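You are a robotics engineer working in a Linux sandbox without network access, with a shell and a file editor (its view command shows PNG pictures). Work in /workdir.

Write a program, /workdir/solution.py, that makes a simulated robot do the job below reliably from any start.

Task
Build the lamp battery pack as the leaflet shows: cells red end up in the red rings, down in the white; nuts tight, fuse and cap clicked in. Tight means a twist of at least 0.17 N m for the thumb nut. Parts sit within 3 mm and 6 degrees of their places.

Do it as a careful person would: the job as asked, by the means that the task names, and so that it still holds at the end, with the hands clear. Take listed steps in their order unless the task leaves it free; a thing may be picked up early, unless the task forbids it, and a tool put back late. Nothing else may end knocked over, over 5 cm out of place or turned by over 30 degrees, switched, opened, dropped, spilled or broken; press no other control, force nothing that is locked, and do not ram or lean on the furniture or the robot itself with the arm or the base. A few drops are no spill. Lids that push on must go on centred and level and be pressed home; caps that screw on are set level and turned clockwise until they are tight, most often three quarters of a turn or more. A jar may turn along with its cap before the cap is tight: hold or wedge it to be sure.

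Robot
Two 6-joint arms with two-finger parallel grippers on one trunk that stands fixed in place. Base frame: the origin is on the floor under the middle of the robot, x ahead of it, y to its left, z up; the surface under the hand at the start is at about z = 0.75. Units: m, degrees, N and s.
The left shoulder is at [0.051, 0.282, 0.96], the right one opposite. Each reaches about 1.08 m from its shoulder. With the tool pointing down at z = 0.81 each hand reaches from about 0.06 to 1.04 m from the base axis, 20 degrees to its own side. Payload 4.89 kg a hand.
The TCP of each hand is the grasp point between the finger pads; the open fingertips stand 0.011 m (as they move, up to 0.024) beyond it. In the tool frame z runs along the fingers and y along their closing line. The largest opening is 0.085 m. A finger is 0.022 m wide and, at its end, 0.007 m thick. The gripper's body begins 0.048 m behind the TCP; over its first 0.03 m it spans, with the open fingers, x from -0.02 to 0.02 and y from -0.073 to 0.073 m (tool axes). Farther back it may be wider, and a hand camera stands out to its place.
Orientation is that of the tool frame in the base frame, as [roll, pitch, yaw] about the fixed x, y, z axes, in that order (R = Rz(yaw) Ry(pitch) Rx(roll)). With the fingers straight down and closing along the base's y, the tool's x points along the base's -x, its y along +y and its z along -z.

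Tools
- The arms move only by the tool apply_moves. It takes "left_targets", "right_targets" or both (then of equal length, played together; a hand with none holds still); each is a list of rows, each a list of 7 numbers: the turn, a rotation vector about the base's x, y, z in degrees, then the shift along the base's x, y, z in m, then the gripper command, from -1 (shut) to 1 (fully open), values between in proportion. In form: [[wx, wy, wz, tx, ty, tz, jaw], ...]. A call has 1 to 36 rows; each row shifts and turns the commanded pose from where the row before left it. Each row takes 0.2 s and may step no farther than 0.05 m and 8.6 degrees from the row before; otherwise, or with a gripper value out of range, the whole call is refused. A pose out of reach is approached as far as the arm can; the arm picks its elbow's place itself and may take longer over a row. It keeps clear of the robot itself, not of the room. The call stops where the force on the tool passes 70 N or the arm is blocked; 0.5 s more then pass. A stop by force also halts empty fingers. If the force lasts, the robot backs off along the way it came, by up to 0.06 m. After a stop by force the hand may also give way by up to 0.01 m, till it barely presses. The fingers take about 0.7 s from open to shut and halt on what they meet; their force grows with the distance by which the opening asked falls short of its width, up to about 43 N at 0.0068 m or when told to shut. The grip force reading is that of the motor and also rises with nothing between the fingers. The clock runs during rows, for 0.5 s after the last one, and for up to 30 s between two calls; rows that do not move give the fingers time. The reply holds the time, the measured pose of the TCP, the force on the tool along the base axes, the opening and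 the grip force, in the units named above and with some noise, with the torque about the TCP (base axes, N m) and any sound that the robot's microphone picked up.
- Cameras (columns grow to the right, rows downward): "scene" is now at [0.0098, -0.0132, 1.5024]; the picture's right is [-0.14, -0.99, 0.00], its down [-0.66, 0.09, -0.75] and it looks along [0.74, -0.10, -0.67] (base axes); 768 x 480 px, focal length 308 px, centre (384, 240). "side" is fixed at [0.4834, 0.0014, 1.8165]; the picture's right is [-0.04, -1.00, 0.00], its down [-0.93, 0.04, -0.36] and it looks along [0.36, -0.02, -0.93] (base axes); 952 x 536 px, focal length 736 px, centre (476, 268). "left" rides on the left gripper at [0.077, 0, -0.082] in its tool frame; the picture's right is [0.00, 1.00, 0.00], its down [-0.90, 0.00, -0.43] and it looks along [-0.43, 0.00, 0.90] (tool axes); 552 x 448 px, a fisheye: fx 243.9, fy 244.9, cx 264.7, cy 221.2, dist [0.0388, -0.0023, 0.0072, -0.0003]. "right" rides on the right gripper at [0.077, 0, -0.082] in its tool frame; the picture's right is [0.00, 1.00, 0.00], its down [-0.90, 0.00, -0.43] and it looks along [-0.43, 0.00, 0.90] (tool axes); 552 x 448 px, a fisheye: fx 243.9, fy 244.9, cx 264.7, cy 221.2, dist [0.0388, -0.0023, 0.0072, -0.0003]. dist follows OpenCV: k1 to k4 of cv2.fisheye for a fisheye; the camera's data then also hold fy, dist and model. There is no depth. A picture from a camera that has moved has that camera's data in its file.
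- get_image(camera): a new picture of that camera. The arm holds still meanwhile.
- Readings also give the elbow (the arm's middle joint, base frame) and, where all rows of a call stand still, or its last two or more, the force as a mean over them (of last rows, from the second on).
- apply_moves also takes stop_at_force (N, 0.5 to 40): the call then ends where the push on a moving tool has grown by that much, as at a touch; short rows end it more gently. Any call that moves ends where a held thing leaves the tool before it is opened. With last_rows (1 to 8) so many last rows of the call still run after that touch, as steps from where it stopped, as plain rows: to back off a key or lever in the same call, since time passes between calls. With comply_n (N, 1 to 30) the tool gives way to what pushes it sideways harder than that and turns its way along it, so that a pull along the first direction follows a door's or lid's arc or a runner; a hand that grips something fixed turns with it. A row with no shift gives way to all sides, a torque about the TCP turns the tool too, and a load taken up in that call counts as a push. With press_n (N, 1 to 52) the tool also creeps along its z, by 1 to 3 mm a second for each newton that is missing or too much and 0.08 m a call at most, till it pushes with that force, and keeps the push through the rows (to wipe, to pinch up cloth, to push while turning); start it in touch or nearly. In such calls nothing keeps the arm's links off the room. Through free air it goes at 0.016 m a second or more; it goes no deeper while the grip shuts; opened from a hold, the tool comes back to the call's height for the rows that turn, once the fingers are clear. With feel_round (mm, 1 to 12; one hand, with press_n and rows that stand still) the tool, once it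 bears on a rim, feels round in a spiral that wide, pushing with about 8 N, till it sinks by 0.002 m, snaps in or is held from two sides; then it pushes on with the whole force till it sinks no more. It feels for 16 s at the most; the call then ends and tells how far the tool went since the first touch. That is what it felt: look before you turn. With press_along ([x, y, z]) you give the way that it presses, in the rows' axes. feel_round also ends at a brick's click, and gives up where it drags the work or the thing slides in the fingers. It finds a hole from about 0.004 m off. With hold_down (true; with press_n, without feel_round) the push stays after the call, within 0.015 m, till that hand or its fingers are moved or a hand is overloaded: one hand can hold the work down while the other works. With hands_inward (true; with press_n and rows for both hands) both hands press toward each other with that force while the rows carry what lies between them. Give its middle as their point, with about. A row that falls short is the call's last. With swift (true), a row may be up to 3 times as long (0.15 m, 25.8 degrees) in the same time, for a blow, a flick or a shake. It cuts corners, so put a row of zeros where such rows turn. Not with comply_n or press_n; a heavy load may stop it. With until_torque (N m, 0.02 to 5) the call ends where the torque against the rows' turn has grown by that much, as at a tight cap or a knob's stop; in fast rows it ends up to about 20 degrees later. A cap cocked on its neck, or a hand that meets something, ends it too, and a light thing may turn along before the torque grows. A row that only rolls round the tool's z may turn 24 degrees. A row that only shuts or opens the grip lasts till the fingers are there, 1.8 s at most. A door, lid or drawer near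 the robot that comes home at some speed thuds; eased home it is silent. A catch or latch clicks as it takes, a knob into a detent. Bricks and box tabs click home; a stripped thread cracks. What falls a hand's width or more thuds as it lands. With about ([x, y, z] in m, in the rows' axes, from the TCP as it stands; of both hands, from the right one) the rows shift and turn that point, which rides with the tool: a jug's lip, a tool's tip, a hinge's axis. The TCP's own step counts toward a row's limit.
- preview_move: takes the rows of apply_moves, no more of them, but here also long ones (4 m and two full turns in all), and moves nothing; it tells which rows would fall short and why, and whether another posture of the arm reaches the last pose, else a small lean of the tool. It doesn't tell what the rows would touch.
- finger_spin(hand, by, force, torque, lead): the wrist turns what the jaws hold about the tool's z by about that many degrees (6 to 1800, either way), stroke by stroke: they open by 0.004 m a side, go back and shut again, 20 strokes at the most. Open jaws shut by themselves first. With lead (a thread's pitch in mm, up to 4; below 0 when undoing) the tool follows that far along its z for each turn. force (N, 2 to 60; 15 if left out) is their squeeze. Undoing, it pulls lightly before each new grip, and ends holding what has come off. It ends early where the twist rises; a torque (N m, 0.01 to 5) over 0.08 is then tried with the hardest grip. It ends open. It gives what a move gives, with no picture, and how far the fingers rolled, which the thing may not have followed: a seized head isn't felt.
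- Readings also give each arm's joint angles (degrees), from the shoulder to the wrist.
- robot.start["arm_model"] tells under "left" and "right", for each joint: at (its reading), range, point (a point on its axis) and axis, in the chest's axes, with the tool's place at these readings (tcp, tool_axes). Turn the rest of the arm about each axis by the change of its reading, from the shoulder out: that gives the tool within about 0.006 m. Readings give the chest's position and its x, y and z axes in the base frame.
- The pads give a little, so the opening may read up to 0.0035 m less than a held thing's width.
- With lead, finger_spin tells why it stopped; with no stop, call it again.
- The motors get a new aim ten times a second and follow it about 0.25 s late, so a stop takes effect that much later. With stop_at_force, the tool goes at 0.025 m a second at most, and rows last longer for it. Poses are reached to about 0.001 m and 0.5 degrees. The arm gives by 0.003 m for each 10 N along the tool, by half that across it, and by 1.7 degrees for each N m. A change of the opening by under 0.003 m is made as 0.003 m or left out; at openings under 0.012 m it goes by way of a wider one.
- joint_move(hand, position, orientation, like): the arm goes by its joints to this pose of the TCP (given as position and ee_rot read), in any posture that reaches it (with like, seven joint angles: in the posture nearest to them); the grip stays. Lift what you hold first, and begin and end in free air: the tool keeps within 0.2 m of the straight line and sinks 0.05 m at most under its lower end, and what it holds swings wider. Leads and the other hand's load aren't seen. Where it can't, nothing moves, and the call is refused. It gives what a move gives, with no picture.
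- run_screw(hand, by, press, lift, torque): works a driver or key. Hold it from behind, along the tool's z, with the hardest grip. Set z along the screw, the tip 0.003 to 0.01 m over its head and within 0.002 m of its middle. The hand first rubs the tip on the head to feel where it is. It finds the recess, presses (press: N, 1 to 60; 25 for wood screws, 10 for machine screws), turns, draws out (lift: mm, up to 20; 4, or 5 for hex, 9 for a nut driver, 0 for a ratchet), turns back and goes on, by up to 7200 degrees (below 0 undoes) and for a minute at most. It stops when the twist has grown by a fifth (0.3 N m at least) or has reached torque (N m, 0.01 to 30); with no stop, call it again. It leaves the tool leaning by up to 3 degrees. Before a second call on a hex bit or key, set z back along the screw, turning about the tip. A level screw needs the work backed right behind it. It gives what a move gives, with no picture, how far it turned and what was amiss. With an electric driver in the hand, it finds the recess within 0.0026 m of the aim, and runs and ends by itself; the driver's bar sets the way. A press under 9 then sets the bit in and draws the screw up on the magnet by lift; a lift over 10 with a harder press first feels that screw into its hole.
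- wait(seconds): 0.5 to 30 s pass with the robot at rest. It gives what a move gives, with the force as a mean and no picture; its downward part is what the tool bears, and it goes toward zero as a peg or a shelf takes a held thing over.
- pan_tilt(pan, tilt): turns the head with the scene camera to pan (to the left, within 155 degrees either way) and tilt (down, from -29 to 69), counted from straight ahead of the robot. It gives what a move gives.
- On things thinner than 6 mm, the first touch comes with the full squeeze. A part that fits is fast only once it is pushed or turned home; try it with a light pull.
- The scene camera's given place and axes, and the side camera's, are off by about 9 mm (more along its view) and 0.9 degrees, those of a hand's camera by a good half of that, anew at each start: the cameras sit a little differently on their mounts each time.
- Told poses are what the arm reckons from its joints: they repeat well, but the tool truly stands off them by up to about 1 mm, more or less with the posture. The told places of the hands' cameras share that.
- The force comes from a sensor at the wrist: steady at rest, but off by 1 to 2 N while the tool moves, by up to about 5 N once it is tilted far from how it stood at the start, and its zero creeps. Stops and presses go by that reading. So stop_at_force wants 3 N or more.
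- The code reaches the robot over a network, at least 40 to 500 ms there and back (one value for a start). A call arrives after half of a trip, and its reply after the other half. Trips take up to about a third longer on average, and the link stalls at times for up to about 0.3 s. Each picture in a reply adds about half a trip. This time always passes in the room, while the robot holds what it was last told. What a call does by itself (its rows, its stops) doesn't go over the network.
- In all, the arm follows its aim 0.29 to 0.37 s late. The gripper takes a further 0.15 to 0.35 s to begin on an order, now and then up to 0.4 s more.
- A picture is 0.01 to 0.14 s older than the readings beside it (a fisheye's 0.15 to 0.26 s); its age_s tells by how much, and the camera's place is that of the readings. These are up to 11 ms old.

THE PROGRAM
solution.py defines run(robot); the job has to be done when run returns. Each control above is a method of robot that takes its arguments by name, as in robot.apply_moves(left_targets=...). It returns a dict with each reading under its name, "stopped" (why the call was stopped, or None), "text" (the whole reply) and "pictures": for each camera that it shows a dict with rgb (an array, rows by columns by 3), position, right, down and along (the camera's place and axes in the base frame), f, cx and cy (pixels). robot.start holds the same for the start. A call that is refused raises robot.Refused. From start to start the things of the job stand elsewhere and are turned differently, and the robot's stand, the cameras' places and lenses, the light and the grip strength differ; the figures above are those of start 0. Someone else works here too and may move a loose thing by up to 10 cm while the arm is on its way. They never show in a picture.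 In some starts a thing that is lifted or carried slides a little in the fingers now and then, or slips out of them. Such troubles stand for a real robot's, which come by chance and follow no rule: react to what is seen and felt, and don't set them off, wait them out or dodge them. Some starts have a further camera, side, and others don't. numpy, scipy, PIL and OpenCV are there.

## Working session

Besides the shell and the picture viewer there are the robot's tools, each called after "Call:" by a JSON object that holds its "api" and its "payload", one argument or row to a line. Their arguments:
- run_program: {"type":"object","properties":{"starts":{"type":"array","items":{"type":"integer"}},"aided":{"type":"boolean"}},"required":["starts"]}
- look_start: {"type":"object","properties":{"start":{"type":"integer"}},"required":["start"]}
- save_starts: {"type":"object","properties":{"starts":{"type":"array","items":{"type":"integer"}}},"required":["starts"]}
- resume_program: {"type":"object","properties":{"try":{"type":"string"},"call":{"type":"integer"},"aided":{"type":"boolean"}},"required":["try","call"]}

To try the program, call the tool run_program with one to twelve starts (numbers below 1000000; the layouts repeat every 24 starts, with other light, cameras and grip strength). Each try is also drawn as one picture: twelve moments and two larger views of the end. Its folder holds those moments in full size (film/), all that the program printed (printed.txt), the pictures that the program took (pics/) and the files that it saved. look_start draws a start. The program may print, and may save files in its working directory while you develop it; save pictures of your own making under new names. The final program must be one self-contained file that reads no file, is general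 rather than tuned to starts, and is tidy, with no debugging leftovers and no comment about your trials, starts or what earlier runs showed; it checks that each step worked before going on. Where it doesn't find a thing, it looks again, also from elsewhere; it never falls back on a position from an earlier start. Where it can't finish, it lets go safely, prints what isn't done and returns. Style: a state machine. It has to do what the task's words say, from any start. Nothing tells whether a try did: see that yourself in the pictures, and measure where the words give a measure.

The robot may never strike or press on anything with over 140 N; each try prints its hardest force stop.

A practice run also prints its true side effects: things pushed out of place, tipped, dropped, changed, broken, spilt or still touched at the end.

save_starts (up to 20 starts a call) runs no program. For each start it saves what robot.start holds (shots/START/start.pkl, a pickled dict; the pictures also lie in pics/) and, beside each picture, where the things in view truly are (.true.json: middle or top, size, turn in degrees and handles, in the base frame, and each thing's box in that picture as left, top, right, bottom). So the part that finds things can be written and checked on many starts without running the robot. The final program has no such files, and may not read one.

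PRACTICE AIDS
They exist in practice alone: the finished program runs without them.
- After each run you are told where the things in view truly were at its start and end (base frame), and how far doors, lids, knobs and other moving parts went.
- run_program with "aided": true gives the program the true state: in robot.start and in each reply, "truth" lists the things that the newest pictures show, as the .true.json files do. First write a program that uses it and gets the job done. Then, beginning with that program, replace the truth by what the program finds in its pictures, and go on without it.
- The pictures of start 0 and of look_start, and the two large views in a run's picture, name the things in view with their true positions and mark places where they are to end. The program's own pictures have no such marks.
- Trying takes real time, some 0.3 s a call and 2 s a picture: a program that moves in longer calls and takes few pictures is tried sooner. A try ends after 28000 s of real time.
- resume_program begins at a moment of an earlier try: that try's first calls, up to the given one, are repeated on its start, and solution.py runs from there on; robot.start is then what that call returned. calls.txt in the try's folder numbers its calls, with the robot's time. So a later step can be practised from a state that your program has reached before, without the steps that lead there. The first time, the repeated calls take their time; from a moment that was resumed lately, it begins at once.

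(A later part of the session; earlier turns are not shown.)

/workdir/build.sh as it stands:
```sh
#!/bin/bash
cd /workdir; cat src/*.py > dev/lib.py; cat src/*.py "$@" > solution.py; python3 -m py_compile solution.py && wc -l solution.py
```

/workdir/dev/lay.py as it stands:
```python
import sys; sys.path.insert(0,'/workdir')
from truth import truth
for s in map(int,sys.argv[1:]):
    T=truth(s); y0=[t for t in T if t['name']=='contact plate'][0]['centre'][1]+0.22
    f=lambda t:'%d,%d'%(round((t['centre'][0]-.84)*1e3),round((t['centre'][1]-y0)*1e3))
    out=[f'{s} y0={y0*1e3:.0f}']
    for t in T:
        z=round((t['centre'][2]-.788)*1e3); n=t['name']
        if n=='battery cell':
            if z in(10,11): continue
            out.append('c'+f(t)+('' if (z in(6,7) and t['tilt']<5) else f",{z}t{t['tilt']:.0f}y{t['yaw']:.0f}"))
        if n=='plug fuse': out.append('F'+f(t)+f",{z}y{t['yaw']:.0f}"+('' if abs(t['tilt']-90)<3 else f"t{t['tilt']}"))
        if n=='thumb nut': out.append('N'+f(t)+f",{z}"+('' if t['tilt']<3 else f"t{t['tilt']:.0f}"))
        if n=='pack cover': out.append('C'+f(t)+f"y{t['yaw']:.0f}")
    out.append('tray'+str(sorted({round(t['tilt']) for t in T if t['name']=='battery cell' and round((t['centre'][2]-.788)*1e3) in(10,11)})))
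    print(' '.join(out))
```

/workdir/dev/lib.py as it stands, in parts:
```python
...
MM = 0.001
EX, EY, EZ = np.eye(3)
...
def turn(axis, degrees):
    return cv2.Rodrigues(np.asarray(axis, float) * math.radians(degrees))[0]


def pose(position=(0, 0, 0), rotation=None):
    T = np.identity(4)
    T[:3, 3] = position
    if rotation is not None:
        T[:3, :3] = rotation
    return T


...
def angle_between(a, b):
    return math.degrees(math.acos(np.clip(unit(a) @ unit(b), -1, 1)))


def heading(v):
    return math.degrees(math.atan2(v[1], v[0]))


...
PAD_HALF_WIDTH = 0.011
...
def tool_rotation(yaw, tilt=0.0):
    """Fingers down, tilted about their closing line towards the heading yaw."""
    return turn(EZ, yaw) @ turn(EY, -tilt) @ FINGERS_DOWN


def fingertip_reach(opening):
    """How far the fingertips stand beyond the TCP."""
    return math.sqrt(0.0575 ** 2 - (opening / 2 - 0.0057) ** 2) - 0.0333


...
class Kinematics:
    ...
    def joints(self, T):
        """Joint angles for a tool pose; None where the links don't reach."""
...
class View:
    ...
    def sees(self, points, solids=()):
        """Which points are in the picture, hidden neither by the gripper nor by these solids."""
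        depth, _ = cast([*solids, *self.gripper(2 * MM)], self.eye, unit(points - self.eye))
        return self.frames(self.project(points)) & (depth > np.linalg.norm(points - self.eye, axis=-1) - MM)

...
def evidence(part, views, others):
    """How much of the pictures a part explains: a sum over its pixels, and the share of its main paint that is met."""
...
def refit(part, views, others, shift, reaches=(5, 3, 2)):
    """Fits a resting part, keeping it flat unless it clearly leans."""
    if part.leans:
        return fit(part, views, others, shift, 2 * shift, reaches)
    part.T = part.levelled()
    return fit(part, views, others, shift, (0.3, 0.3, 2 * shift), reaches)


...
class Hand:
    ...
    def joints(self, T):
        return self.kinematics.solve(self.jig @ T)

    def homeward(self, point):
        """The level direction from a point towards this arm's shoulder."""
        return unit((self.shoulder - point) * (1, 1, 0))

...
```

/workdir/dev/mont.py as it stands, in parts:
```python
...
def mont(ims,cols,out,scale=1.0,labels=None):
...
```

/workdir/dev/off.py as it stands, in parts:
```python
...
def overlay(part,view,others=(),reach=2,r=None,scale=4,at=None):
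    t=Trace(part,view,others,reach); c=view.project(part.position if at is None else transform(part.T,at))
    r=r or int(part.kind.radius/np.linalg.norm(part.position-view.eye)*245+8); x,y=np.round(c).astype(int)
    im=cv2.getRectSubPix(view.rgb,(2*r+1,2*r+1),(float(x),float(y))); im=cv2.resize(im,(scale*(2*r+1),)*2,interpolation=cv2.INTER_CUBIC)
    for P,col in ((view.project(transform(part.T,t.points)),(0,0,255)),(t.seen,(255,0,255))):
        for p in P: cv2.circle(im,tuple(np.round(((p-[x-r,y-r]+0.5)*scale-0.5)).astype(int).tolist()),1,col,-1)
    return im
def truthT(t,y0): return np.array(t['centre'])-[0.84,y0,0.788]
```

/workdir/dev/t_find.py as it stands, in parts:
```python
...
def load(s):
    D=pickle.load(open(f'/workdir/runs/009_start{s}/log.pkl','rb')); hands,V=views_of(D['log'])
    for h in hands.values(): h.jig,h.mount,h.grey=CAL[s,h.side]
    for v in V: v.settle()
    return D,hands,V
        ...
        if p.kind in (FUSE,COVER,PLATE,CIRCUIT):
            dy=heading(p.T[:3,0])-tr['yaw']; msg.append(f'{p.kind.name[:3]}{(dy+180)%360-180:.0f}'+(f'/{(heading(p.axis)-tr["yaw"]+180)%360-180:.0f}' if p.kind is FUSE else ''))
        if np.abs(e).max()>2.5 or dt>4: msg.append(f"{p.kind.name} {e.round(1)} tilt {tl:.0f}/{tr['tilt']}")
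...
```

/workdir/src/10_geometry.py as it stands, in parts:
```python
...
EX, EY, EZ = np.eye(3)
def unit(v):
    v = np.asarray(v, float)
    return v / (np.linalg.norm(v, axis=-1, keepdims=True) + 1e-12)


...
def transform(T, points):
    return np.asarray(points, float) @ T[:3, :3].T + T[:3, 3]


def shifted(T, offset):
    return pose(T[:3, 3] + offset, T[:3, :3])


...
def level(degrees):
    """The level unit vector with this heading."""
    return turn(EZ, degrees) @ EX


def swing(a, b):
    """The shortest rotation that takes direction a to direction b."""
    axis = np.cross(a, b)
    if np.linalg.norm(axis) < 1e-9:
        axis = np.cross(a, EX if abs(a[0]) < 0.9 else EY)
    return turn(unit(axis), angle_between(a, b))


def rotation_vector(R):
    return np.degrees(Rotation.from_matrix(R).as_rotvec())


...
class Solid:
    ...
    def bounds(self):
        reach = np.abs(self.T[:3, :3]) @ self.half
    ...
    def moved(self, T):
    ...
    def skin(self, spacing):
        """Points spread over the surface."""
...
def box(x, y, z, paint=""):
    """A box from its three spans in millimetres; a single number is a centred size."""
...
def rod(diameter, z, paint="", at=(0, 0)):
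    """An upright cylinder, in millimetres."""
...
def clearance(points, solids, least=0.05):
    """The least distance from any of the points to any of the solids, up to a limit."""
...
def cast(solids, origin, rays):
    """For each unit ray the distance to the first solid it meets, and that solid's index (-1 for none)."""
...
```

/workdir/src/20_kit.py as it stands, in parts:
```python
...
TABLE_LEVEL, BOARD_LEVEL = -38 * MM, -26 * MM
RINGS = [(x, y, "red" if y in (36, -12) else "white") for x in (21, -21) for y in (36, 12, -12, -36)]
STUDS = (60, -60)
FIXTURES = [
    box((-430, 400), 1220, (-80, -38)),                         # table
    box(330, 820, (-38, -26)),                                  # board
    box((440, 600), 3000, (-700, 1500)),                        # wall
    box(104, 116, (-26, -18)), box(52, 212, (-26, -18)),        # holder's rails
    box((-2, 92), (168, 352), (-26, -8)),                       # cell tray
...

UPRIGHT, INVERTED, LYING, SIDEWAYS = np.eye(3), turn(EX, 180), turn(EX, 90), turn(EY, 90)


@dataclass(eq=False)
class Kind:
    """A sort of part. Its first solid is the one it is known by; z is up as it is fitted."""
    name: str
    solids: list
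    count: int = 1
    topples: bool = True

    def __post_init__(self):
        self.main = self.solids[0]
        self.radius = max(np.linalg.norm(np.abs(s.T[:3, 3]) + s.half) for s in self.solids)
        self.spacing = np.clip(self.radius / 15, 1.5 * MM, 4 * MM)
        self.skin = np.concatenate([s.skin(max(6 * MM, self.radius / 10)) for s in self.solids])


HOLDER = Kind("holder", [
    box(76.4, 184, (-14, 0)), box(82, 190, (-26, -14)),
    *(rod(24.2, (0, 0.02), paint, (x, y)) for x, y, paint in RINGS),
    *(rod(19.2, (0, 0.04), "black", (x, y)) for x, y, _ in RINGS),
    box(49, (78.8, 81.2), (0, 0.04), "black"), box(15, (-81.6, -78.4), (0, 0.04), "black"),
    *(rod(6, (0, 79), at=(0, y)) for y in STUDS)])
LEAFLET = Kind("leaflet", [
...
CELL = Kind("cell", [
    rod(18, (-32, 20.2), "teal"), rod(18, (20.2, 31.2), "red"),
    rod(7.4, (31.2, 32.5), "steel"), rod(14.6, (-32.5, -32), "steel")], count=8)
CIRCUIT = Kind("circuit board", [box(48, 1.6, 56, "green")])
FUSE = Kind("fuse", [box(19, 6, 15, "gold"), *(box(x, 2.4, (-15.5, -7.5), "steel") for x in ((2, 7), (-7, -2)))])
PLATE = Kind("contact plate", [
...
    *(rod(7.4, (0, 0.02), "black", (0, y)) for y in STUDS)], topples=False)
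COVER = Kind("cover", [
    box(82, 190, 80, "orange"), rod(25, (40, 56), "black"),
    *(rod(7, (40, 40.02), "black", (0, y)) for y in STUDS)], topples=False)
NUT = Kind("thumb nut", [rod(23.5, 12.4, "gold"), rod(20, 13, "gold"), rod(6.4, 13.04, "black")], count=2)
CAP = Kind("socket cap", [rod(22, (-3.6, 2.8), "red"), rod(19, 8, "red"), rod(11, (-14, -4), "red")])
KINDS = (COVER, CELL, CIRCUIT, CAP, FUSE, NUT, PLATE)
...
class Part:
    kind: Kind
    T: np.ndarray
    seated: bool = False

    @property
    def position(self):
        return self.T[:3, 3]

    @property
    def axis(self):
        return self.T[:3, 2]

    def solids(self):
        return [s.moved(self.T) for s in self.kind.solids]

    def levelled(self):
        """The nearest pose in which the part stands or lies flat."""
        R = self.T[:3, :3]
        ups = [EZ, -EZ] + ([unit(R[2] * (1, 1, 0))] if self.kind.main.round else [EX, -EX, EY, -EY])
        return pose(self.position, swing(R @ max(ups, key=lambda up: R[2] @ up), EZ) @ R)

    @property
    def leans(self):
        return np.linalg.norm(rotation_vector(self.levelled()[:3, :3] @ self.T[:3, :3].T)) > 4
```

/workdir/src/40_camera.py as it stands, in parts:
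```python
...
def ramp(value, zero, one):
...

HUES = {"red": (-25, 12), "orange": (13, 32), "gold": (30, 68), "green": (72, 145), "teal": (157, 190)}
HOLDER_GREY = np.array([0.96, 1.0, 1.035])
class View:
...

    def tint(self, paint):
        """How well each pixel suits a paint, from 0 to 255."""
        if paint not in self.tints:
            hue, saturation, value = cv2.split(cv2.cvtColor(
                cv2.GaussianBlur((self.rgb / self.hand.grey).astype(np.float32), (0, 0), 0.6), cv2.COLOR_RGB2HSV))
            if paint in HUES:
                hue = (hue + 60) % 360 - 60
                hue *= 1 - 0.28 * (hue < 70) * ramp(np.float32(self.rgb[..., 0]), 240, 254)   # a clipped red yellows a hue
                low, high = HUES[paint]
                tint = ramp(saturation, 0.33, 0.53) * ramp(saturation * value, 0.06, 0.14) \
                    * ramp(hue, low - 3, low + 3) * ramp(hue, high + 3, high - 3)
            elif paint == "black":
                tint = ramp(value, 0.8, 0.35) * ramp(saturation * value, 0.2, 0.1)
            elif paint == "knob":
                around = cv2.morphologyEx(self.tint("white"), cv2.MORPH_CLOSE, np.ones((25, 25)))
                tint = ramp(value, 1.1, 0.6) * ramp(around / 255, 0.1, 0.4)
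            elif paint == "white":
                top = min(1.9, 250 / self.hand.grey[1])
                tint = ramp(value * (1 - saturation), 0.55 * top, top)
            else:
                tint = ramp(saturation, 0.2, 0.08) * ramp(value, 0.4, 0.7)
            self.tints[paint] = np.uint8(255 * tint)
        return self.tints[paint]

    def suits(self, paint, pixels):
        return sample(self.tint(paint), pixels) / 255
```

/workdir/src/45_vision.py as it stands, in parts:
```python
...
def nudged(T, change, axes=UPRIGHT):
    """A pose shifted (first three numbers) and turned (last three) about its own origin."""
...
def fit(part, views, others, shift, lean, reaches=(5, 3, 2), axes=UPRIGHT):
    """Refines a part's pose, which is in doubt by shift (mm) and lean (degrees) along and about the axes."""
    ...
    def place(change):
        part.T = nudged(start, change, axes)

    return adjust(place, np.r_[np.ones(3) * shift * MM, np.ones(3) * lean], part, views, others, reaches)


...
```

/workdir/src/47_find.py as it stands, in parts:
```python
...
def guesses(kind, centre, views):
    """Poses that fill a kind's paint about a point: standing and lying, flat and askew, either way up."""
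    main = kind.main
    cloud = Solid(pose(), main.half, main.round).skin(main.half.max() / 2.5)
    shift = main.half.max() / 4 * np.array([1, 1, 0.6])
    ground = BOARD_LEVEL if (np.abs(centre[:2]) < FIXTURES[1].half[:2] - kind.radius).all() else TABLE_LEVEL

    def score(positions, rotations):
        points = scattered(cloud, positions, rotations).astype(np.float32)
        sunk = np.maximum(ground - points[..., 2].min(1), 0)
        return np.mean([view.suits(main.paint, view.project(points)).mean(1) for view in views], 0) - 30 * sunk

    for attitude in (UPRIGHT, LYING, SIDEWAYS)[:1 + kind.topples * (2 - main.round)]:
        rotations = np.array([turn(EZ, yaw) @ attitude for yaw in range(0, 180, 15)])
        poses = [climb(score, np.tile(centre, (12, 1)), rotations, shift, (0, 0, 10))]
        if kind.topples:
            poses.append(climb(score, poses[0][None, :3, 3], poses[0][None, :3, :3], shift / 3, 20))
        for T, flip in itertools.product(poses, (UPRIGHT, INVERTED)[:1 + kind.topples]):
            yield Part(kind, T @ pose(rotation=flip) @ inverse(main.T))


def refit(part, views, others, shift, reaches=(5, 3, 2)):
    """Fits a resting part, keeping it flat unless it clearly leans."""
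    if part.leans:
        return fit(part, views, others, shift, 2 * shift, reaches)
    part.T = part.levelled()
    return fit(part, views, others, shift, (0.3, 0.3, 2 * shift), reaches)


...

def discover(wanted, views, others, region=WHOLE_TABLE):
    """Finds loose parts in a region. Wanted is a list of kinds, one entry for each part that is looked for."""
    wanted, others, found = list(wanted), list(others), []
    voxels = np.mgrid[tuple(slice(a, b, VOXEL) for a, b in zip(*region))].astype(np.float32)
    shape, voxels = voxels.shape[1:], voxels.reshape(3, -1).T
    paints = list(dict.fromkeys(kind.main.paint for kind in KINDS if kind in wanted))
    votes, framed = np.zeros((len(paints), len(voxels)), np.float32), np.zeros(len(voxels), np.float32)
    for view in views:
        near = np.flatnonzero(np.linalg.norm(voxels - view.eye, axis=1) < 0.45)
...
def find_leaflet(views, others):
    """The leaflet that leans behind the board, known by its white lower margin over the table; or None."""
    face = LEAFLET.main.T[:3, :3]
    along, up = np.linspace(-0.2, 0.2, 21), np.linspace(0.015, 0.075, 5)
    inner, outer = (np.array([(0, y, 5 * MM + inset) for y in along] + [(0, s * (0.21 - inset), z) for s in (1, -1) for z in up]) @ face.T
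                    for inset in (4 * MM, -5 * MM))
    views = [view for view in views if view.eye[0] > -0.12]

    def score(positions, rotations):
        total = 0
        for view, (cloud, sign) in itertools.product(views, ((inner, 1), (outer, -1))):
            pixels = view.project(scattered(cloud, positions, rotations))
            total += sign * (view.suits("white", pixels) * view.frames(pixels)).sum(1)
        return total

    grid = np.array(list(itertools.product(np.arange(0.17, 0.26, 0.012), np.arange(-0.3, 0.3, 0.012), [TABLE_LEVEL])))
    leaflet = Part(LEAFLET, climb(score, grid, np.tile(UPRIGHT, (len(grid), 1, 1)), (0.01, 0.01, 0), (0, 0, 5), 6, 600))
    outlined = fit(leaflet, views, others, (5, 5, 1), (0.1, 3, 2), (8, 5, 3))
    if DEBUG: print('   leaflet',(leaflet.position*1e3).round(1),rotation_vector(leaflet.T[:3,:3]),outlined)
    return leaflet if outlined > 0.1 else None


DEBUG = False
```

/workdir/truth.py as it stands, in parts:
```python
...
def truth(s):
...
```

View /workdir/pics/a.png

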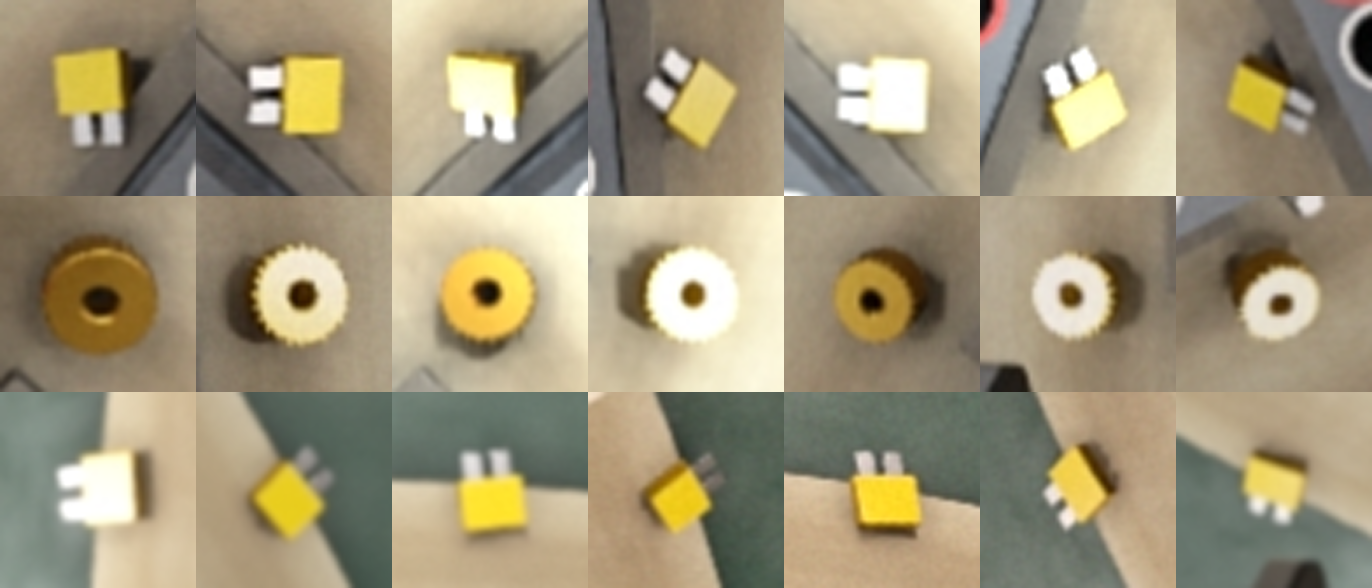

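```bash
cd /workdir; python3 - <<'E'
p='src/40_camera.py'; s=open(p).read()
a=s.index('    def tint(self'); b=s.index('    def suits(')
s=s[:a]+'''    def tint(self, paint):
        """How well each pixel suits a paint, from 0 to 255."""
        if paint not in self.tints:
            colour = cv2.GaussianBlur((self.rgb / self.hand.grey).astype(np.float32), (0, 0), 0.6)
            hue, saturation, value = cv2.split(cv2.cvtColor(colour, cv2.COLOR_RGB2HSV))
            brightest = min(1.9, 250 / self.hand.grey[1])
            if paint in HUES:
                hue = (hue + 60) % 360 - 60
                hue *= 1 - 0.28 * (hue < 70) * ramp(np.float32(self.rgb[..., 0]), 240, 254)   # clipping yellows a red
                low, high = HUES[paint]
                hued = ramp(hue, low - 3, low + 3) * ramp(hue, high + 3, high - 3)
                tint = hued * ramp(saturation, 0.33, 0.53) * ramp(saturation * value, 0.06, 0.14)
                if paint == "gold":   # a lamp's glare whitens all of a face but its rim
                    rim = hued * ramp(colour[..., 1] - colour[..., 2], 0.17 * brightest, 0.3 * brightest)
                    tint = np.maximum(tint, filled_in(rim, 55) * ramp(colour[..., 1], 0.72 * brightest, 0.85 * brightest))
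            elif paint == "black":
                tint = ramp(value, 0.8, 0.35) * ramp(saturation * value, 0.2, 0.1)
            elif paint == "knob":
                tint = ramp(value, 1.1, 0.6) * ramp(filled_in(self.tint("white"), 55) / 255, 0.1, 0.4)
            elif paint == "white":
                tint = ramp(value * (1 - saturation), 0.55 * brightest, brightest)
            else:
                tint = ramp(saturation, 0.2, 0.08) * ramp(value, 0.4, 0.7)
            self.tints[paint] = np.uint8(255 * tint)
        return self.tints[paint]

'''+s[b:]
s=s.replace('''HUES = {''','''def filled_in(image, width):
    """The image with its dark gaps up to this width filled."""
    return cv2.morphologyEx(image, cv2.MORPH_CLOSE, np.ones((width, width), np.uint8))


HUES = {''')
open(p,'w').write(s)
p='src/47_find.py'; s=open(p).read()
s=s.replace('''        for T, flip in itertools.product(poses, (UPRIGHT, INVERTED)[:1 + kind.topples]):
''','''        if kind is FUSE:   # its body is nearly square
            poses.append(pose(poses[0][:3, 3], turn(EZ, 90) @ poses[0][:3, :3]))
        for T, flip in itertools.product(poses, (UPRIGHT, INVERTED)[:1 + kind.topples]):
''')
open(p,'w').write(s)
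p='dev/t_find.py'; s=open(p).read()
s=s.replace("msg.append(f'{p.kind.name[:3]}{(dy+180)%360-180:.0f}'+(f'/{(heading(p.axis)-tr[\"yaw\"]+180)%360-180:.0f}' if p.kind is FUSE else ''))","e_=(dy%180-90) if p.kind is not FUSE else (heading(p.axis)-tr['yaw'])%360-180; msg+=[f'{p.kind.name} yaw {e_:.0f}']*int(abs(e_)>2.5)")
open(p,'w').write(s)
E
./build.sh; cd dev; export OMP_NUM_THREADS=1 OPENBLAS_NUM_THREADS=1; (python3 t_find.py 38 28 21 23 72 59 > /tmp/o12.txt &  python3 t_find.py 9 12 15 17 19 3 > /tmp/o3.txt; wait); cat /tmp/o12.txt /tmp/o3.txt | sed 's/leaflet.*)) //g'
```

```text
979 solution.py
38 15 2s 52s []
28 15 2s 40s []
21 15 2s 34s ['fuse yaw 112', 'fuse [-0.8 -0.8  0.2] tilt 90/98']
23 15 1s 34s []
72 15 2s 31s ['thumb nut [3.  0.1 0.1] tilt 135/41']
59 15 1s 31s []
9 15 2s 35s ['fuse yaw 3']
12 15 2s 36s ['cell [ 1.2 -1.5 -1.8] tilt 70/50']
15 15 2s 37s ['cell [-2.1 -0.9  2.6] tilt 89/90']
17 15 1s 36s []
19 15 2s 33s []
3 15 2s 33s ['fuse yaw 137']
```

```bash
cd /workdir/dev; cat > v.py <<'E'
from t_find import *
K={k.name:k for k in KINDS+(LEAFLET,)}
ims=[]
for s,c in ((21,(-61,4,-18)),(3,(-163,101,-23)),(12,(194,-82,-10)),(72,(-57,-419,-25))):
    D,hands,V=load(s); c=np.array(c)*MM
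    P=[Part(K[n],T) for n,T in pickle.load(open(f'found{s}.pkl','rb'))]
    p=min(P,key=lambda p:np.linalg.norm(p.position-c)); others=FIXTURES+Part(HOLDER,pose()).solids()+[x for q in P if q is not p for x in q.solids()]
    vs=sorted([v for v in V if v.sees(p.position[None]+[0,0,0.004],others)[0]],key=lambda v:np.linalg.norm(v.eye-c))[:6]
    for v in vs+vs[-1:]*(6-len(vs)): ims.append(overlay(p,v,others,2,r=36 if s==12 else 24,scale=3 if s==12 else 4))
    if s==12:
        q=Part(CELL,pose(c,turn(EY,50))); print(refit(q,vs,others,3),q.position*1e3,angle_between(q.axis,EZ),evidence(q,vs,others),evidence(p,vs,others))
mont(ims,6,'/workdir/pics/a.png',1)
E
python3 v.py
```

```text
0.8733812949640288 [192.59 -81.89  -8.42] 51.210474454487276 (np.float64(2015.8572892856178), np.float64(0.6711263981876515)) (np.float64(1255.1594405209962), np.float64(0.6483007388996728))
```

View /workdir/pics/a.png

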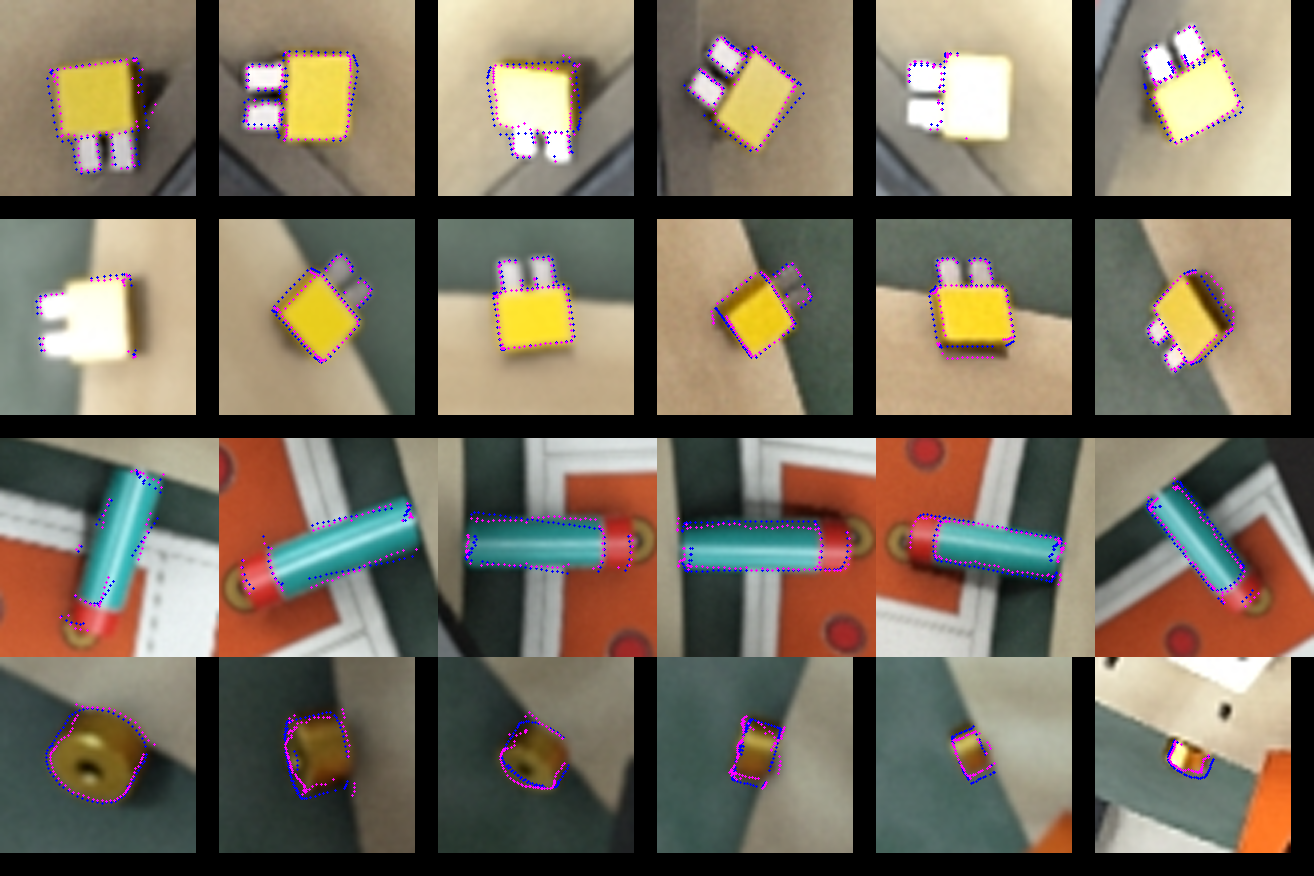

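```bash
cd /workdir
grep -n "feel_round\|finger_spin\|press_n" dev/e3.py dev/core0.py | cut -c1-220; grep -h -i "felt\|rolled\|feel\|heard" runs/008*/printed.txt | cut -c1-420 | head -12
```

```text
dev/e3.py:12:    r=b.rows(h,[[0,0,0,0,0,0,b.jaw[h]]]*rows,press_n=n,**k); b.show(h,'press%d'%n); return r
dev/e3.py:29:    b.go(h,seat+[0,-0.003,0.033],90,0); down(b,h,0.04); press(b,h,10,feel_round=5); now(b,'battery',seat)
dev/e3.py:56:            b.call('finger_spin',hand=h,by=720,lead=1.0,torque=0.3); b.show(h,'spin'); now(b,'thumb',seat)
spin right [0.8405, -0.071, 0.8822] [-90.   -0.1  -0.2] F [0.0, -0.15, -0.27] M [0.02, -0.02, 0.01] w 0.0355 0.1 ['fingers rolled: 720.0', 'strokes: 5']
spin right [0.8404, -0.0711, 0.881] [-90.4  -1.    0.3] F [-0.61, -0.14, -0.59] M [-0.02, 0.01, 0.0] w 0.0355 0.1 ['fingers rolled: 720.0', 'strokes: 5']
spin right [0.8402, -0.0711, 0.8806] [-90.1  -0.7   0. ] F [-0.48, -0.23, -0.08] M [0.0, -0.07, -0.01] w 0.0352 0.0 ['fingers rolled: 720.0', 'strokes: 5']
spin right [0.6068, -0.306, 0.9012] [30.2 -0.1  0. ] F [-0.48, -0.51, 0.25] M [0.13, -0.03, 0.0] w 0.0 33.6 ['heard: thud', 'fingers rolled: 240.0', 'strokes: 2', 'stopped: the grip shut on nothing']
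spin right [0.6068, -0.306, 0.9012] [30.2 -0.1  0. ] F [-0.48, -0.53, 0.21] M [0.13, -0.07, 0.0] w 0.0 33.9 ['fingers rolled: 0.0', 'strokes: 0', 'stopped: the jaws are shut, and hold nothing']
spin right [0.6067, -0.306, 0.9012] [30.2 -0.1  0. ] F [-0.51, -0.53, 0.24] M [0.09, -0.05, 0.01] w 0.0 33.9 ['fingers rolled: 0.0', 'strokes: 0', 'stopped: the jaws are shut, and hold nothing']
```

```bash
cd /workdir; sed -n 5,16p dev/e3.py | cut -c1-240; sed -n 46,60p dev/e3.py | cut -c1-240; grep -h "press" runs/008*/printed.txt | cut -c1-330 | head; grep -n "nut" runs/008*/printed.txt | cut -c1-200 | tail -14
```

```text
    tr=b.r.get_image(camera='side').get('truth',[])
    L=[t for t in tr if t['name'].startswith(name)]
    if not L: print('   no',name); return None
    t=min(L,key=lambda t:np.linalg.norm(np.array(t['centre'])-near)); print('   TRUE',name,t['centre'],t['yaw'],t['tilt'],t['foot_top_z']); return t
def down(b,h,dz,force=5,step=0.004,**k):
    n=int(math.ceil(dz/step)); r=b.rows(h,[[0,0,0,0,0,-dz/n,b.jaw[h]]]*n,stop_at_force=force,**k); b.show(h,'down'); return r
def press(b,h,n,rows=6,**k):
    r=b.rows(h,[[0,0,0,0,0,0,b.jaw[h]]]*rows,press_n=n,**k); b.show(h,'press%d'%n); return r
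def up(b,h,dz,step=0.02):
    n=int(math.ceil(abs(dz)/step)); b.rows(h,[[0,0,0,0,0,dz/n,b.jaw[h]]]*n)
def pick(b,h,p,yaw,tilt,open_,w):
    p=np.array(p,float); b.go(h,[p[0]-0.02,p[1],0.95],yaw,tilt,width=open_); b.go(h,p+[0,0,0.05],yaw,tilt); b.go(h,p,yaw,tilt,step=0.015); b.show(h,'at'); b.snap(h,'at'); b.grip(h,w); b.show(h,'grip'); b.snap(h,'grip'); up(b,h,0.93-p[2]); b
    for off in (0.004,0.002,0.001,0):
        print('cover offset',off)
        b.go(h,seat+[off,0,0.01],0,15); down(b,h,0.06); down(b,h,0.06); b.snap(h,'in'); now(b,'pack',seat)
        if off: up(b,h,0.99-b.T(h)[2,3])
    b.grip(h,0.05); up(b,h,0.08); now(b,'pack',seat)
    for p,sy,off in (([0.835,-0.41,0.785],-1,0),([0.607,-0.306,0.773],1,0.002)):
        pick(b,h,o+p,90,0,0.05,0.01)
        seat=o+[0.84,y0+sy*0.06+off,0.867+0.023]
        b.go(h,seat+[0,0,0.03],90,0); b.go(h,seat+[0,0,0.004],90,0); down(b,h,0.025); now(b,'thumb',seat); b.snap(h,'nut')
        for i in range(3):
            b.call('finger_spin',hand=h,by=720,lead=1.0,torque=0.3); b.show(h,'spin'); now(b,'thumb',seat)
        b.jaw[h]=0.1; up(b,h,0.06)
def small(b,robot,y0):
    h='left'; b.go('right',[0.45,-0.4,1.05],0); o=np.array([0.0004,-0.0015,-0.0004])
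    pick(b,h,o+[0.75,0.241,0.825],0,0,0.02,0); now(b,'circuit',[0,0,0])
press10 right [0.8196, -0.0257, 0.8196] [90.   0.2 -0. ] F [-0.93, 0.02, 5.46] M [-0.01, 0.01, 0.01] w 0.0184 35.4 ['the right tool went since the first touch: [0.0002, 0.0007, -0.02]', 'stopped in row 6 (right hand): it sank and bears again, or is held from two sides; the commanded pose is now the measured one']
press20 right [0.8197, -0.0256, 0.8196] [90.   0.3 -0.1] F [-3.77, -1.81, 16.3] M [-0.1, 0.21, 0.01] w 0.0184 35.4 []
press15 left [0.8407, 0.1191, 0.8507] [ 0.1  0.4 -0.4] F [-3.25, 1.94, 12.79] M [-0.28, -0.03, -0.05] w 0.0016 28.6 []
press30 left [0.8409, 0.1189, 0.8506] [ 0.   0.8 -0.9] F [-7.88, 4.07, 27.29] M [-0.56, -0.02, -0.09] w 0.0016 28.0 []
```

```bash
cd /workdir; python3 - <<'E'
p='src/20_kit.py'; s=open(p).read()
a=s.index('UPRIGHT, INVERTED'); b=s.index('@dataclass(eq=False)\nclass Part')
s=s[:a]+'''UPRIGHT, INVERTED, LYING, SIDEWAYS = np.eye(3), turn(EX, 180), turn(EX, 90), turn(EY, 90)
HALF_TURNS, ALL_TURNS = ([turn(EZ, yaw) for yaw in range(0, 360, step)] for step in (180, 15))


@dataclass(eq=False)
class Kind:
    """A sort of part. It is known by its first solid; z is up as it is fitted."""
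    name: str
    solids: list
    count: int = 1
    symmetry: list = ()     # the rotations that leave it as it is
    handle: Solid = None    # where it is pinched, if not by its first solid
    yaws: tuple = (0,)      # the tool's yaws in its frame at which it is pinched
    rests: tuple = ()       # the attitudes in which it may be put down
    topples: bool = True

    def __post_init__(self):
        self.main = self.solids[0]
        self.handle = self.handle or self.main
        self.radius = max(np.linalg.norm(np.abs(s.T[:3, 3]) + s.half) for s in self.solids)
        self.spacing = np.clip(self.radius / 15, 1.5 * MM, 4 * MM)
        self.skin = np.concatenate([s.skin(max(6 * MM, self.radius / 10)) for s in self.solids])


HOLDER = Kind("holder", [
    box(76.4, 184, (-14, 0)), box(82, 190, (-26, -14)),
    *(rod(24.2, (0, 0.02), paint, (x, y)) for x, y, paint in RINGS),
    *(rod(19.2, (0, 0.04), "black", (x, y)) for x, y, _ in RINGS),
    box(49, (78.8, 81.2), (0, 0.04), "black"), box(15, (-81.6, -78.4), (0, 0.04), "black"),
    *(rod(6, (0, 79), at=(0, y)) for y in STUDS)])
LEAFLET = Kind("leaflet", [
    box((0, 0.2), 420, (5, 302), "white").moved(pose(rotation=turn(EY, 30))),
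    box((0.2, 20), 420, (5, 302)).moved(pose(rotation=turn(EY, 30)))])
CELL = Kind("cell", [
    rod(18, (-32, 20.2), "teal"), rod(18, (20.2, 31.2), "red"),
    rod(7.4, (31.2, 32.5), "steel"), rod(14.6, (-32.5, -32), "steel")],
    count=8, symmetry=ALL_TURNS, handle=rod(18, (-32, 31)), rests=(UPRIGHT, INVERTED, LYING))
CIRCUIT = Kind("circuit board", [box(48, 1.6, 56, "green")], symmetry=HALF_TURNS)
FUSE = Kind("fuse", [
    box(19, 6, 15, "gold"), *(box(x, 2.4, (-15.5, -7.5), "steel") for x in ((2, 7), (-7, -2)))],
    symmetry=HALF_TURNS, yaws=(90,), rests=(LYING,))
PLATE = Kind("contact plate", [
    box(14, 28, (0, 12), "knob"), box(66, 138, (-3, 0), "white"), *(rod(7.4, (0, 0.02), "black", (0, y)) for y in STUDS)],
    symmetry=HALF_TURNS, yaws=(90,), rests=(UPRIGHT,), topples=False)
COVER = Kind("cover", [
    box(82, 190, 80, "orange"), rod(25, (40, 56), "black"), *(rod(7, (40, 40.02), "black", (0, y)) for y in STUDS)],
    symmetry=HALF_TURNS, handle=rod(25, (40, 56)), yaws=range(0, 180, 15), rests=(UPRIGHT,), topples=False)
NUT = Kind("thumb nut", [rod(23.5, 12.4, "gold"), rod(20, 13, "gold"), rod(6.4, 13.04, "black")],
           count=2, symmetry=ALL_TURNS + [R @ INVERTED for R in ALL_TURNS], rests=(UPRIGHT,))
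CAP = Kind("socket cap", [rod(22, (-3.6, 2.8), "red"), rod(19, 8, "red"), rod(11, (-14, -4), "red")],
           symmetry=ALL_TURNS, rests=(INVERTED, turn(EX, 60)))
KINDS = (COVER, PLATE, CELL, CIRCUIT, CAP, FUSE, NUT)


'''+s[b:]
s=s.replace('''    T: np.ndarray
    seated: bool = False
''','''    T: np.ndarray
''')
s=s.replace('''    def levelled(self):''','''    def skin(self):
        return transform(self.T, self.kind.skin)

    def equivalents(self):
        """All the poses that put the part where it is."""
        T = self.T
        if self.kind.main.round:
            across = unit(np.cross(EZ, self.axis) if abs(self.axis[2]) < 0.99 else np.cross(self.axis, EX))
            T = pose(self.position, np.stack([np.cross(across, self.axis), across, self.axis], 1))
        return [T @ pose(rotation=R) for R in self.kind.symmetry]

    def levelled(self):''')
s=s.replace('''    @property
    def leans(self):
        return np.linalg.norm(rotation_vector(self.levelled()[:3, :3] @ self.T[:3, :3].T)) > 4
''','''    @property
    def lean(self):
        return mismatch(self.T, self.levelled())[1]


@dataclass(eq=False)
class Seat:
    """A part's place on the holder. Heights are in millimetres."""
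    kind: Kind
    home: np.ndarray    # the fitted part's pose
    lead: float         # how far above home the part meets its hole
    rim: float          # the level of the surface round that hole
    short: float = 0    # how far above home it is let go, to be pressed or screwed down
    part: Part = None


def leaflet_steps():
    """The seats, step by step as the leaflet has them."""
    def at(x, y, z, attitude=UPRIGHT):
        return pose(np.array([x, y, z]) * MM, attitude)

    cells = [[Seat(CELL, at(x, y, 12.5, attitude), 20, 0) for x, y, paint in RINGS if paint == colour]
             for colour, attitude in (("red", UPRIGHT), ("white", INVERTED))]
    return [*cells,
            [Seat(CIRCUIT, at(0, 80, 16), 12, 0)],
            [Seat(FUSE, at(0, -80, 7.5), 8, 0, short=2)],
            [Seat(PLATE, at(0, 0, 48), 34, 45)],
            [Seat(COVER, at(0, 0, 26), 16, 0)],
            [Seat(NUT, at(0, y, 72.5), 13, 66, short=6) for y in STUDS],
            [Seat(CAP, at(0, 0, 86), 10, 82, short=2)]]
''')
open(p,'w').write(s)

p='src/10_geometry.py'; s=open(p).read()
s=s.replace('''@dataclass
class Solid:''','''def mismatch(A, B):
    """The distance and the angle between two poses."""
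    return np.linalg.norm(A[:3, 3] - B[:3, 3]), np.linalg.norm(rotation_vector(A[:3, :3] @ B[:3, :3].T))


@dataclass
class Solid:''')
open(p,'w').write(s)

p='src/45_vision.py'; s=open(p).read()
s=s.replace('''        part.T = nudged(start, change, axes)
''','''        part.T = nudged(start, change, axes)
        if part.kind.main.round:
            part.T = pose(part.position, swing(start[:3, 2], part.axis) @ start[:3, :3])
''')
open(p,'w').write(s)

p='src/10_geometry.py'; s=open(p).read()
a=s.index('def swing('); b=s.index('def rotation_vector')
s=s[:a]+'''def swing(a, b):
    """The shortest rotation that takes the unit vector a to the unit vector b; they must not be opposite."""
    skew = np.outer(b, a) - np.outer(a, b)
    return np.identity(3) + skew + skew @ skew / (1 + a @ b)


'''+s[b:]
open(p,'w').write(s)

p='src/47_find.py'; s=open(p).read()
a=s.index('def refit('); b=s.index('def discover(')
s=s[:a]+'''def refit(part, views, others, shift):
    """Fits a resting part, which counts as flat unless leaning suits the pictures clearly better."""
    flat, askew = Part(part.kind, part.levelled()), Part(part.kind, part.T)
    met = fit(flat, views, others, shift, (0.3, 0.3, 2 * shift)) if part.lean < 20 else 0.0
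    part.T = flat.T if part.lean < 20 else part.T
    if met < 0.9:
        leaning = [fit(askew, views, others, shift, 15, reaches) for reaches in ((6, 4), (4, 3, 2))][-1]
        if leaning > met + 0.07:
            part.T, met = askew.T, leaning
    return met


def identify(kinds, centre, views, others):
    """The part that best accounts for a patch of paint about a point, or None."""
    views = sorted((v for v in views if v.sees(centre[None], others)[0]), key=lambda v: np.linalg.norm(v.eye - centre))[:7]
    verdicts = []
    for kind in kinds if len(views) > 1 else ():
        weighed = [(*evidence(part, views, others), part) for part in guesses(kind, centre, views)]
        parts = [part for _, painted, part in sorted(weighed, key=lambda entry: -entry[0]) if painted > 0.25]
        flat, askew = [p for p in parts if p.lean < 1], [p for p in parts if p.lean >= 1]
        for part in flat[:2 if kind.main.round else 4] + askew[:2]:
            outlined = fit(part, views, others, 6, (0.3, 0.3, 12) if part in flat else 15)
            total, painted = evidence(part, views, others)
            sunk = clearance(part.skin(), FIXTURES[:2]) < -4 * MM or clearance(part.position[None], others) < 0
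            if painted * outlined > 0.2 and outlined > 0.35 and total > 0 and not sunk:
                verdicts.append((total * outlined * (1 if part in flat else 0.85) * (1 + 0.03 * part.axis[2]), part))
    if not verdicts:
        return None
    part = max(verdicts, key=lambda verdict: verdict[0])[1]
    return part if refit(part, views, others, 4) > 0.42 else None


'''+s[b:]
s=s.replace("    if DEBUG: print('   leaflet',(leaflet.position*1e3).round(1),rotation_vector(leaflet.T[:3,:3]),outlined)\n","")
s=s.replace("\n\nDEBUG = False\n","\n\n").replace("outlined > 0.1 else","outlined > 0.25 else")
open(p,'w').write(s)
E
cat > src/60_plan.py <<'E'
# --------------------------------------------------------------------------- planning

TIP_MARGIN, STEEPEST_TILT = 1.2 * MM, 62
HOVER = 0.045


class Holds:
    """All the ways to pinch a kind of part: the tool's poses in the part's frame, and what each costs."""

    def __init__(self, kind):
        tilts = np.arange(-180, 180, 7.5) if kind.topples else np.arange(-45, 46, 7.5)
        batches = [self.batch(kind, yaw, tilt) for yaw in kind.yaws for tilt in tilts]
        self.rotations, self.widths, self.corners = (np.array([b[k] for b in batches]) for k in range(3))
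        self.places, self.costs = (np.concatenate([b[k] for b in batches]) for k in (3, 4))
        self.turn = np.repeat(np.arange(len(batches)), [len(b[4]) for b in batches])
        self.family = 1000 * self.turn + np.round(self.places[:, 2] / (6 * MM)).astype(int)

    @staticmethod
    def batch(kind, yaw, tilt):
        """The holds with one orientation of the tool, the pads shifted over the handle."""
        handle, R = kind.handle, tool_rotation(yaw, tilt)
        span, width = (0, 2 * handle.half[0]) if handle.round else np.abs([level(yaw), 2 * R[:, 1]]) @ handle.half
        step = max(0.6 * MM, handle.half[2] / 22)
        across, along = (np.arange(step / 2 - h, h + 1e-9, step) if h else np.zeros(1) for h in (span, handle.half[2]))
        x, _, z = (np.array([u * level(yaw) + v * EZ for u in across for v in along]) @ R).T
        xs = np.arange(-(n := int((x.max() + PAD_HALF_WIDTH) / (1.5 * MM))), n + 1) * 1.5 * MM
        zs = np.arange(z.min(), z.max() + 0.012, step)
        beside, behind = xs[:, None] - x, zs[:, None] - z
        within_x, within_z = 1.0 * (np.abs(beside) < PAD_HALF_WIDTH), 1.0 * ((behind > 0) & (behind < 0.036))
        count = within_x @ within_z.T + 1e-9
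        contact = count * step if handle.round else np.sqrt(2 * count) * step
        off_centre, depth = np.abs((beside * within_x) @ within_z.T) / count, within_x @ (behind * within_z).T / count
        cost = 3 * ramp(contact, 0.02, 0) + 60 * off_centre + 50 * np.abs(depth - 0.01)
        i, j = np.nonzero(contact > 3.5 * MM)
        reach = fingertip_reach(width)
        places = handle.T[:3, 3] + np.outer(xs[i], R[:, 0]) + np.outer(zs[j] - reach, R[:, 2])
        corners = np.array([(a * PAD_HALF_WIDTH, b * (width / 2 + 0.012), reach) for a in (1, -1) for b in (1, -1)]) @ R.T
        floor = -1 if kind.topples else handle.bounds[0][2] + TIP_MARGIN
        free = places[:, 2] + corners[:, 2].min() > floor
        return R, width, corners, places[free], cost[i, j][free]

    def costs_at(self, T, floor, tilt_weight):
        """What each hold costs for a part at pose T; infinite where the fingers would meet the floor."""
        up = T[2, :3]
        tilts = np.degrees(np.arccos(np.clip(-self.rotations[:, :, 2] @ up, -1, 1)))
        costs = np.where(tilts < STEEPEST_TILT, tilt_weight * (tilts / 45) ** 2, np.inf)[self.turn]
        lowest = T[2, 3] + self.places @ up + (self.corners @ up).min(1)[self.turn]
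        return np.where(lowest > floor + TIP_MARGIN, costs, np.inf)


holds_of = functools.cache(Holds)


@dataclass
class Site:
    """Poses of a part that serve equally, and the level of the floor round them."""
    poses: list
    floor: float

    def by_attitude(self):
        groups = {}
        for T in self.poses:
            groups.setdefault(tuple(np.round(T[2, :3] * 4).astype(int)), []).append(T)
        return groups.values()


@dataclass
class Transfer:
    """One hand takes a part from its start to its goal, a seat or a resting place."""
    cost: float
    hand: Hand
    part: Part
    start: np.ndarray
    goal: np.ndarray
    hold: np.ndarray    # the tool's pose in the part's frame
    width: float
    seat: Seat = None

    @property
    def opening(self):
        return opening_for(self.width)


def opening_for(width):
    return max(width + 0.01, 0.014)


def stance(hand, tools, opening, solids):
    """The cost and the index of the best of some tool poses; the cost is infinite if none will do."""
    ranked, best = [], (np.inf, None)
    for k, T in enumerate(tools):
        q = hand.joints(T)
        if q is not None and hand.joints(shifted(T, HOVER * EZ - 4 * MM * hand.homeward(T[:3, 3]))) is not None:
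            ranked.append((0.4 * (q[5] / 170) ** 2 + 0.3 * ramp(q[2], 35, 12), k))
    for cost, k in sorted(ranked):
        if cost >= best[0]:
            break
        room = hand.room(tools[k], opening, solids)
        if room >= 0:
            best = min(best, (cost + 0.6 * ramp(room, 4 * MM, 0), k))
    return best


class Planner:
    """Finds transfers among the given obstacles. Chance varies its choices after a setback."""

    def __init__(self, hands, obstacles, chance=0.0, seed=0):
        self.hands, self.obstacles, self.chance = hands, obstacles, chance
        self.random = np.random.default_rng(seed)

    def transfer(self, part, start, goal):
        """The cheapest transfer between two sites, or None."""
        holds, solids = holds_of(part.kind), self.obstacles(part)
        whims = self.chance * self.random.random(len(holds.rotations))[holds.turn]
        options, best = [], None
        for starts in start.by_attitude():
            picking = holds.costs + whims + holds.costs_at(starts[0], start.floor, 0.4)
            for goals in goal.by_attitude() if np.isfinite(picking).any() else ():
                costs = picking + holds.costs_at(goals[0], goal.floor, 1.0)
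                usable = np.flatnonzero(np.isfinite(costs))
                usable = usable[np.argsort(costs[usable])]
                firsts = usable[np.unique(holds.family[usable], return_index=True)[1]]
                options += [(costs[k], k, starts, goals) for k in firsts]
        for cost, k, starts, goals in sorted(options, key=lambda option: option[0]):
            hold, width = pose(holds.places[k], holds.rotations[holds.turn[k]]), holds.widths[holds.turn[k]]
            for hand in self.hands:
                total, chosen = cost, []
                for poses in (starts, goals):
                    if total < (best.cost - 0.05 if best else np.inf):
                        extra, index = stance(hand, [T @ hold for T in poses], opening_for(width), solids)
                        total += extra
                        chosen += [poses[index]] if index is not None else []
                if len(chosen) == 2 and (best is None or total < best.cost):
                    best = Transfer(total, hand, part, *chosen, hold, width)
        return best

    def origin(self, part):
        """The site where a part lies."""
        drop = cast(self.obstacles(part), part.position, -EZ[None])[0][0]
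        return Site(part.equivalents(), max(TABLE_LEVEL, part.position[2] - drop))

    def resting_places(self, part):
        """Sites on the free table in front of the board, one for each attitude in which the part rests."""
        middle = np.mean([hand.shoulder for hand in self.hands], 0)[1]
        back = FIXTURES[1].bounds[0][0] - max(0.075, part.kind.radius + 0.02)
        solids = self.obstacles(part)[2:]
        spots = [np.array([back - x, middle + y, TABLE_LEVEL]) for x in (0, 0.04) for y in np.arange(-0.2, 0.21, 0.04)]
        spot = max(spots, key=lambda s: clearance(s[None], solids, 0.07 + part.kind.radius) - 0.05 * abs(s[1] - middle) + 0.02 * s[0])
        for attitude in part.kind.rests:
            place = spot - EZ * (part.kind.skin @ attitude[2]).min()
            yield Site([pose(place, R @ attitude) for R in ALL_TURNS], TABLE_LEVEL)

    def widened(self, part, site):
        """A site together with all that the part's symmetry adds to it."""
        poses = {}
        for T in site.poses:
            poses.update({np.round(S[:3, :3] + 2, 2).tobytes(): S for S in Part(part.kind, T).equivalents()})
        return Site(list(poses.values()), site.floor)

    def direct(self, part, goal):
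        return self.transfer(part, self.origin(part), goal)

    def roundabout(self, part, goal):
        """The first leg of the cheapest way to a goal that leads over a resting place, or None."""
        origin, legs = self.origin(part), []
        for rest in self.resting_places(part):
            anyhow = self.widened(part, rest)
            second = self.transfer(part, anyhow, goal)
            if second:
                first, toll = self.transfer(part, origin, self.widened(part, Site([second.start], rest.floor))), 0
                if first is None and np.linalg.norm((part.position - rest.poses[0][:3, 3])[:2]) > 0.03:
                    first, toll = self.transfer(part, origin, anyhow), 3
                if first:
                    first.cost += second.cost + toll + 1.5 * (first.goal[2, 2] < -0.9)
                    legs.append(first)
        return min(legs, key=lambda leg: leg.cost, default=None)

    def aside(self, part):
        """A transfer to a resting place, or None."""
        legs = [self.direct(part, self.widened(part, rest)) for rest in self.resting_places(part)]
        return min(filter(None, legs), key=lambda leg: leg.cost, default=None)


E
cat > dev/t_plan.py <<'E'
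from off import *
from truth import truth
NAME={'battery cell':CELL,'circuit board':CIRCUIT,'contact plate':PLATE,'pack cover':COVER,'plug fuse':FUSE,'thumb nut':NUT,'socket cap':CAP}
def parts_of(s):
    T=truth(s); y0=[t for t in T if t['name']=='contact plate'][0]['centre'][1]+0.22; P=[]
    for t in T:
        k=NAME.get(t['name'])
        if not k: continue
        R=turn(EZ,t['yaw']+90)@turn(EX,-t['tilt'])
        if k is CIRCUIT: R=np.eye(3)
        if k is CELL and t['tilt']==50: R=turn(EY,50)
        if k is CELL and abs(t['tilt']-90)<2: R=turn(EZ,t['yaw']+180)@turn(EX,90)
        if k is FUSE: R=turn(EZ,t['yaw']+90)@turn(EX,-90)
        P.append(Part(k,pose(truthT(t,y0)-R@((k.skin.min(0)+k.skin.max(0))/2),R)))
    return y0,P
E
./build.sh; cd dev; cat > v.py <<'E'
from t_plan import *
for k in KINDS:
    t=time.time(); h=holds_of(k); print(k.name,len(h.costs),len(set(h.family)),h.costs.min().round(2),'%.1fs'%(time.time()-t))
E
python3 v.py
```

```text
1219 solution.py
cover 31419 468 0.89 0.3s
contact plate 4983 31 0.24 0.7s
cell 41735 666 0.0 0.1s
circuit board 138709 740 0.0 2.9s
socket cap 16574 222 2.01 0.0s
fuse 36286 312 0.99 0.6s
thumb nut 23637 272 1.12 0.1s
```

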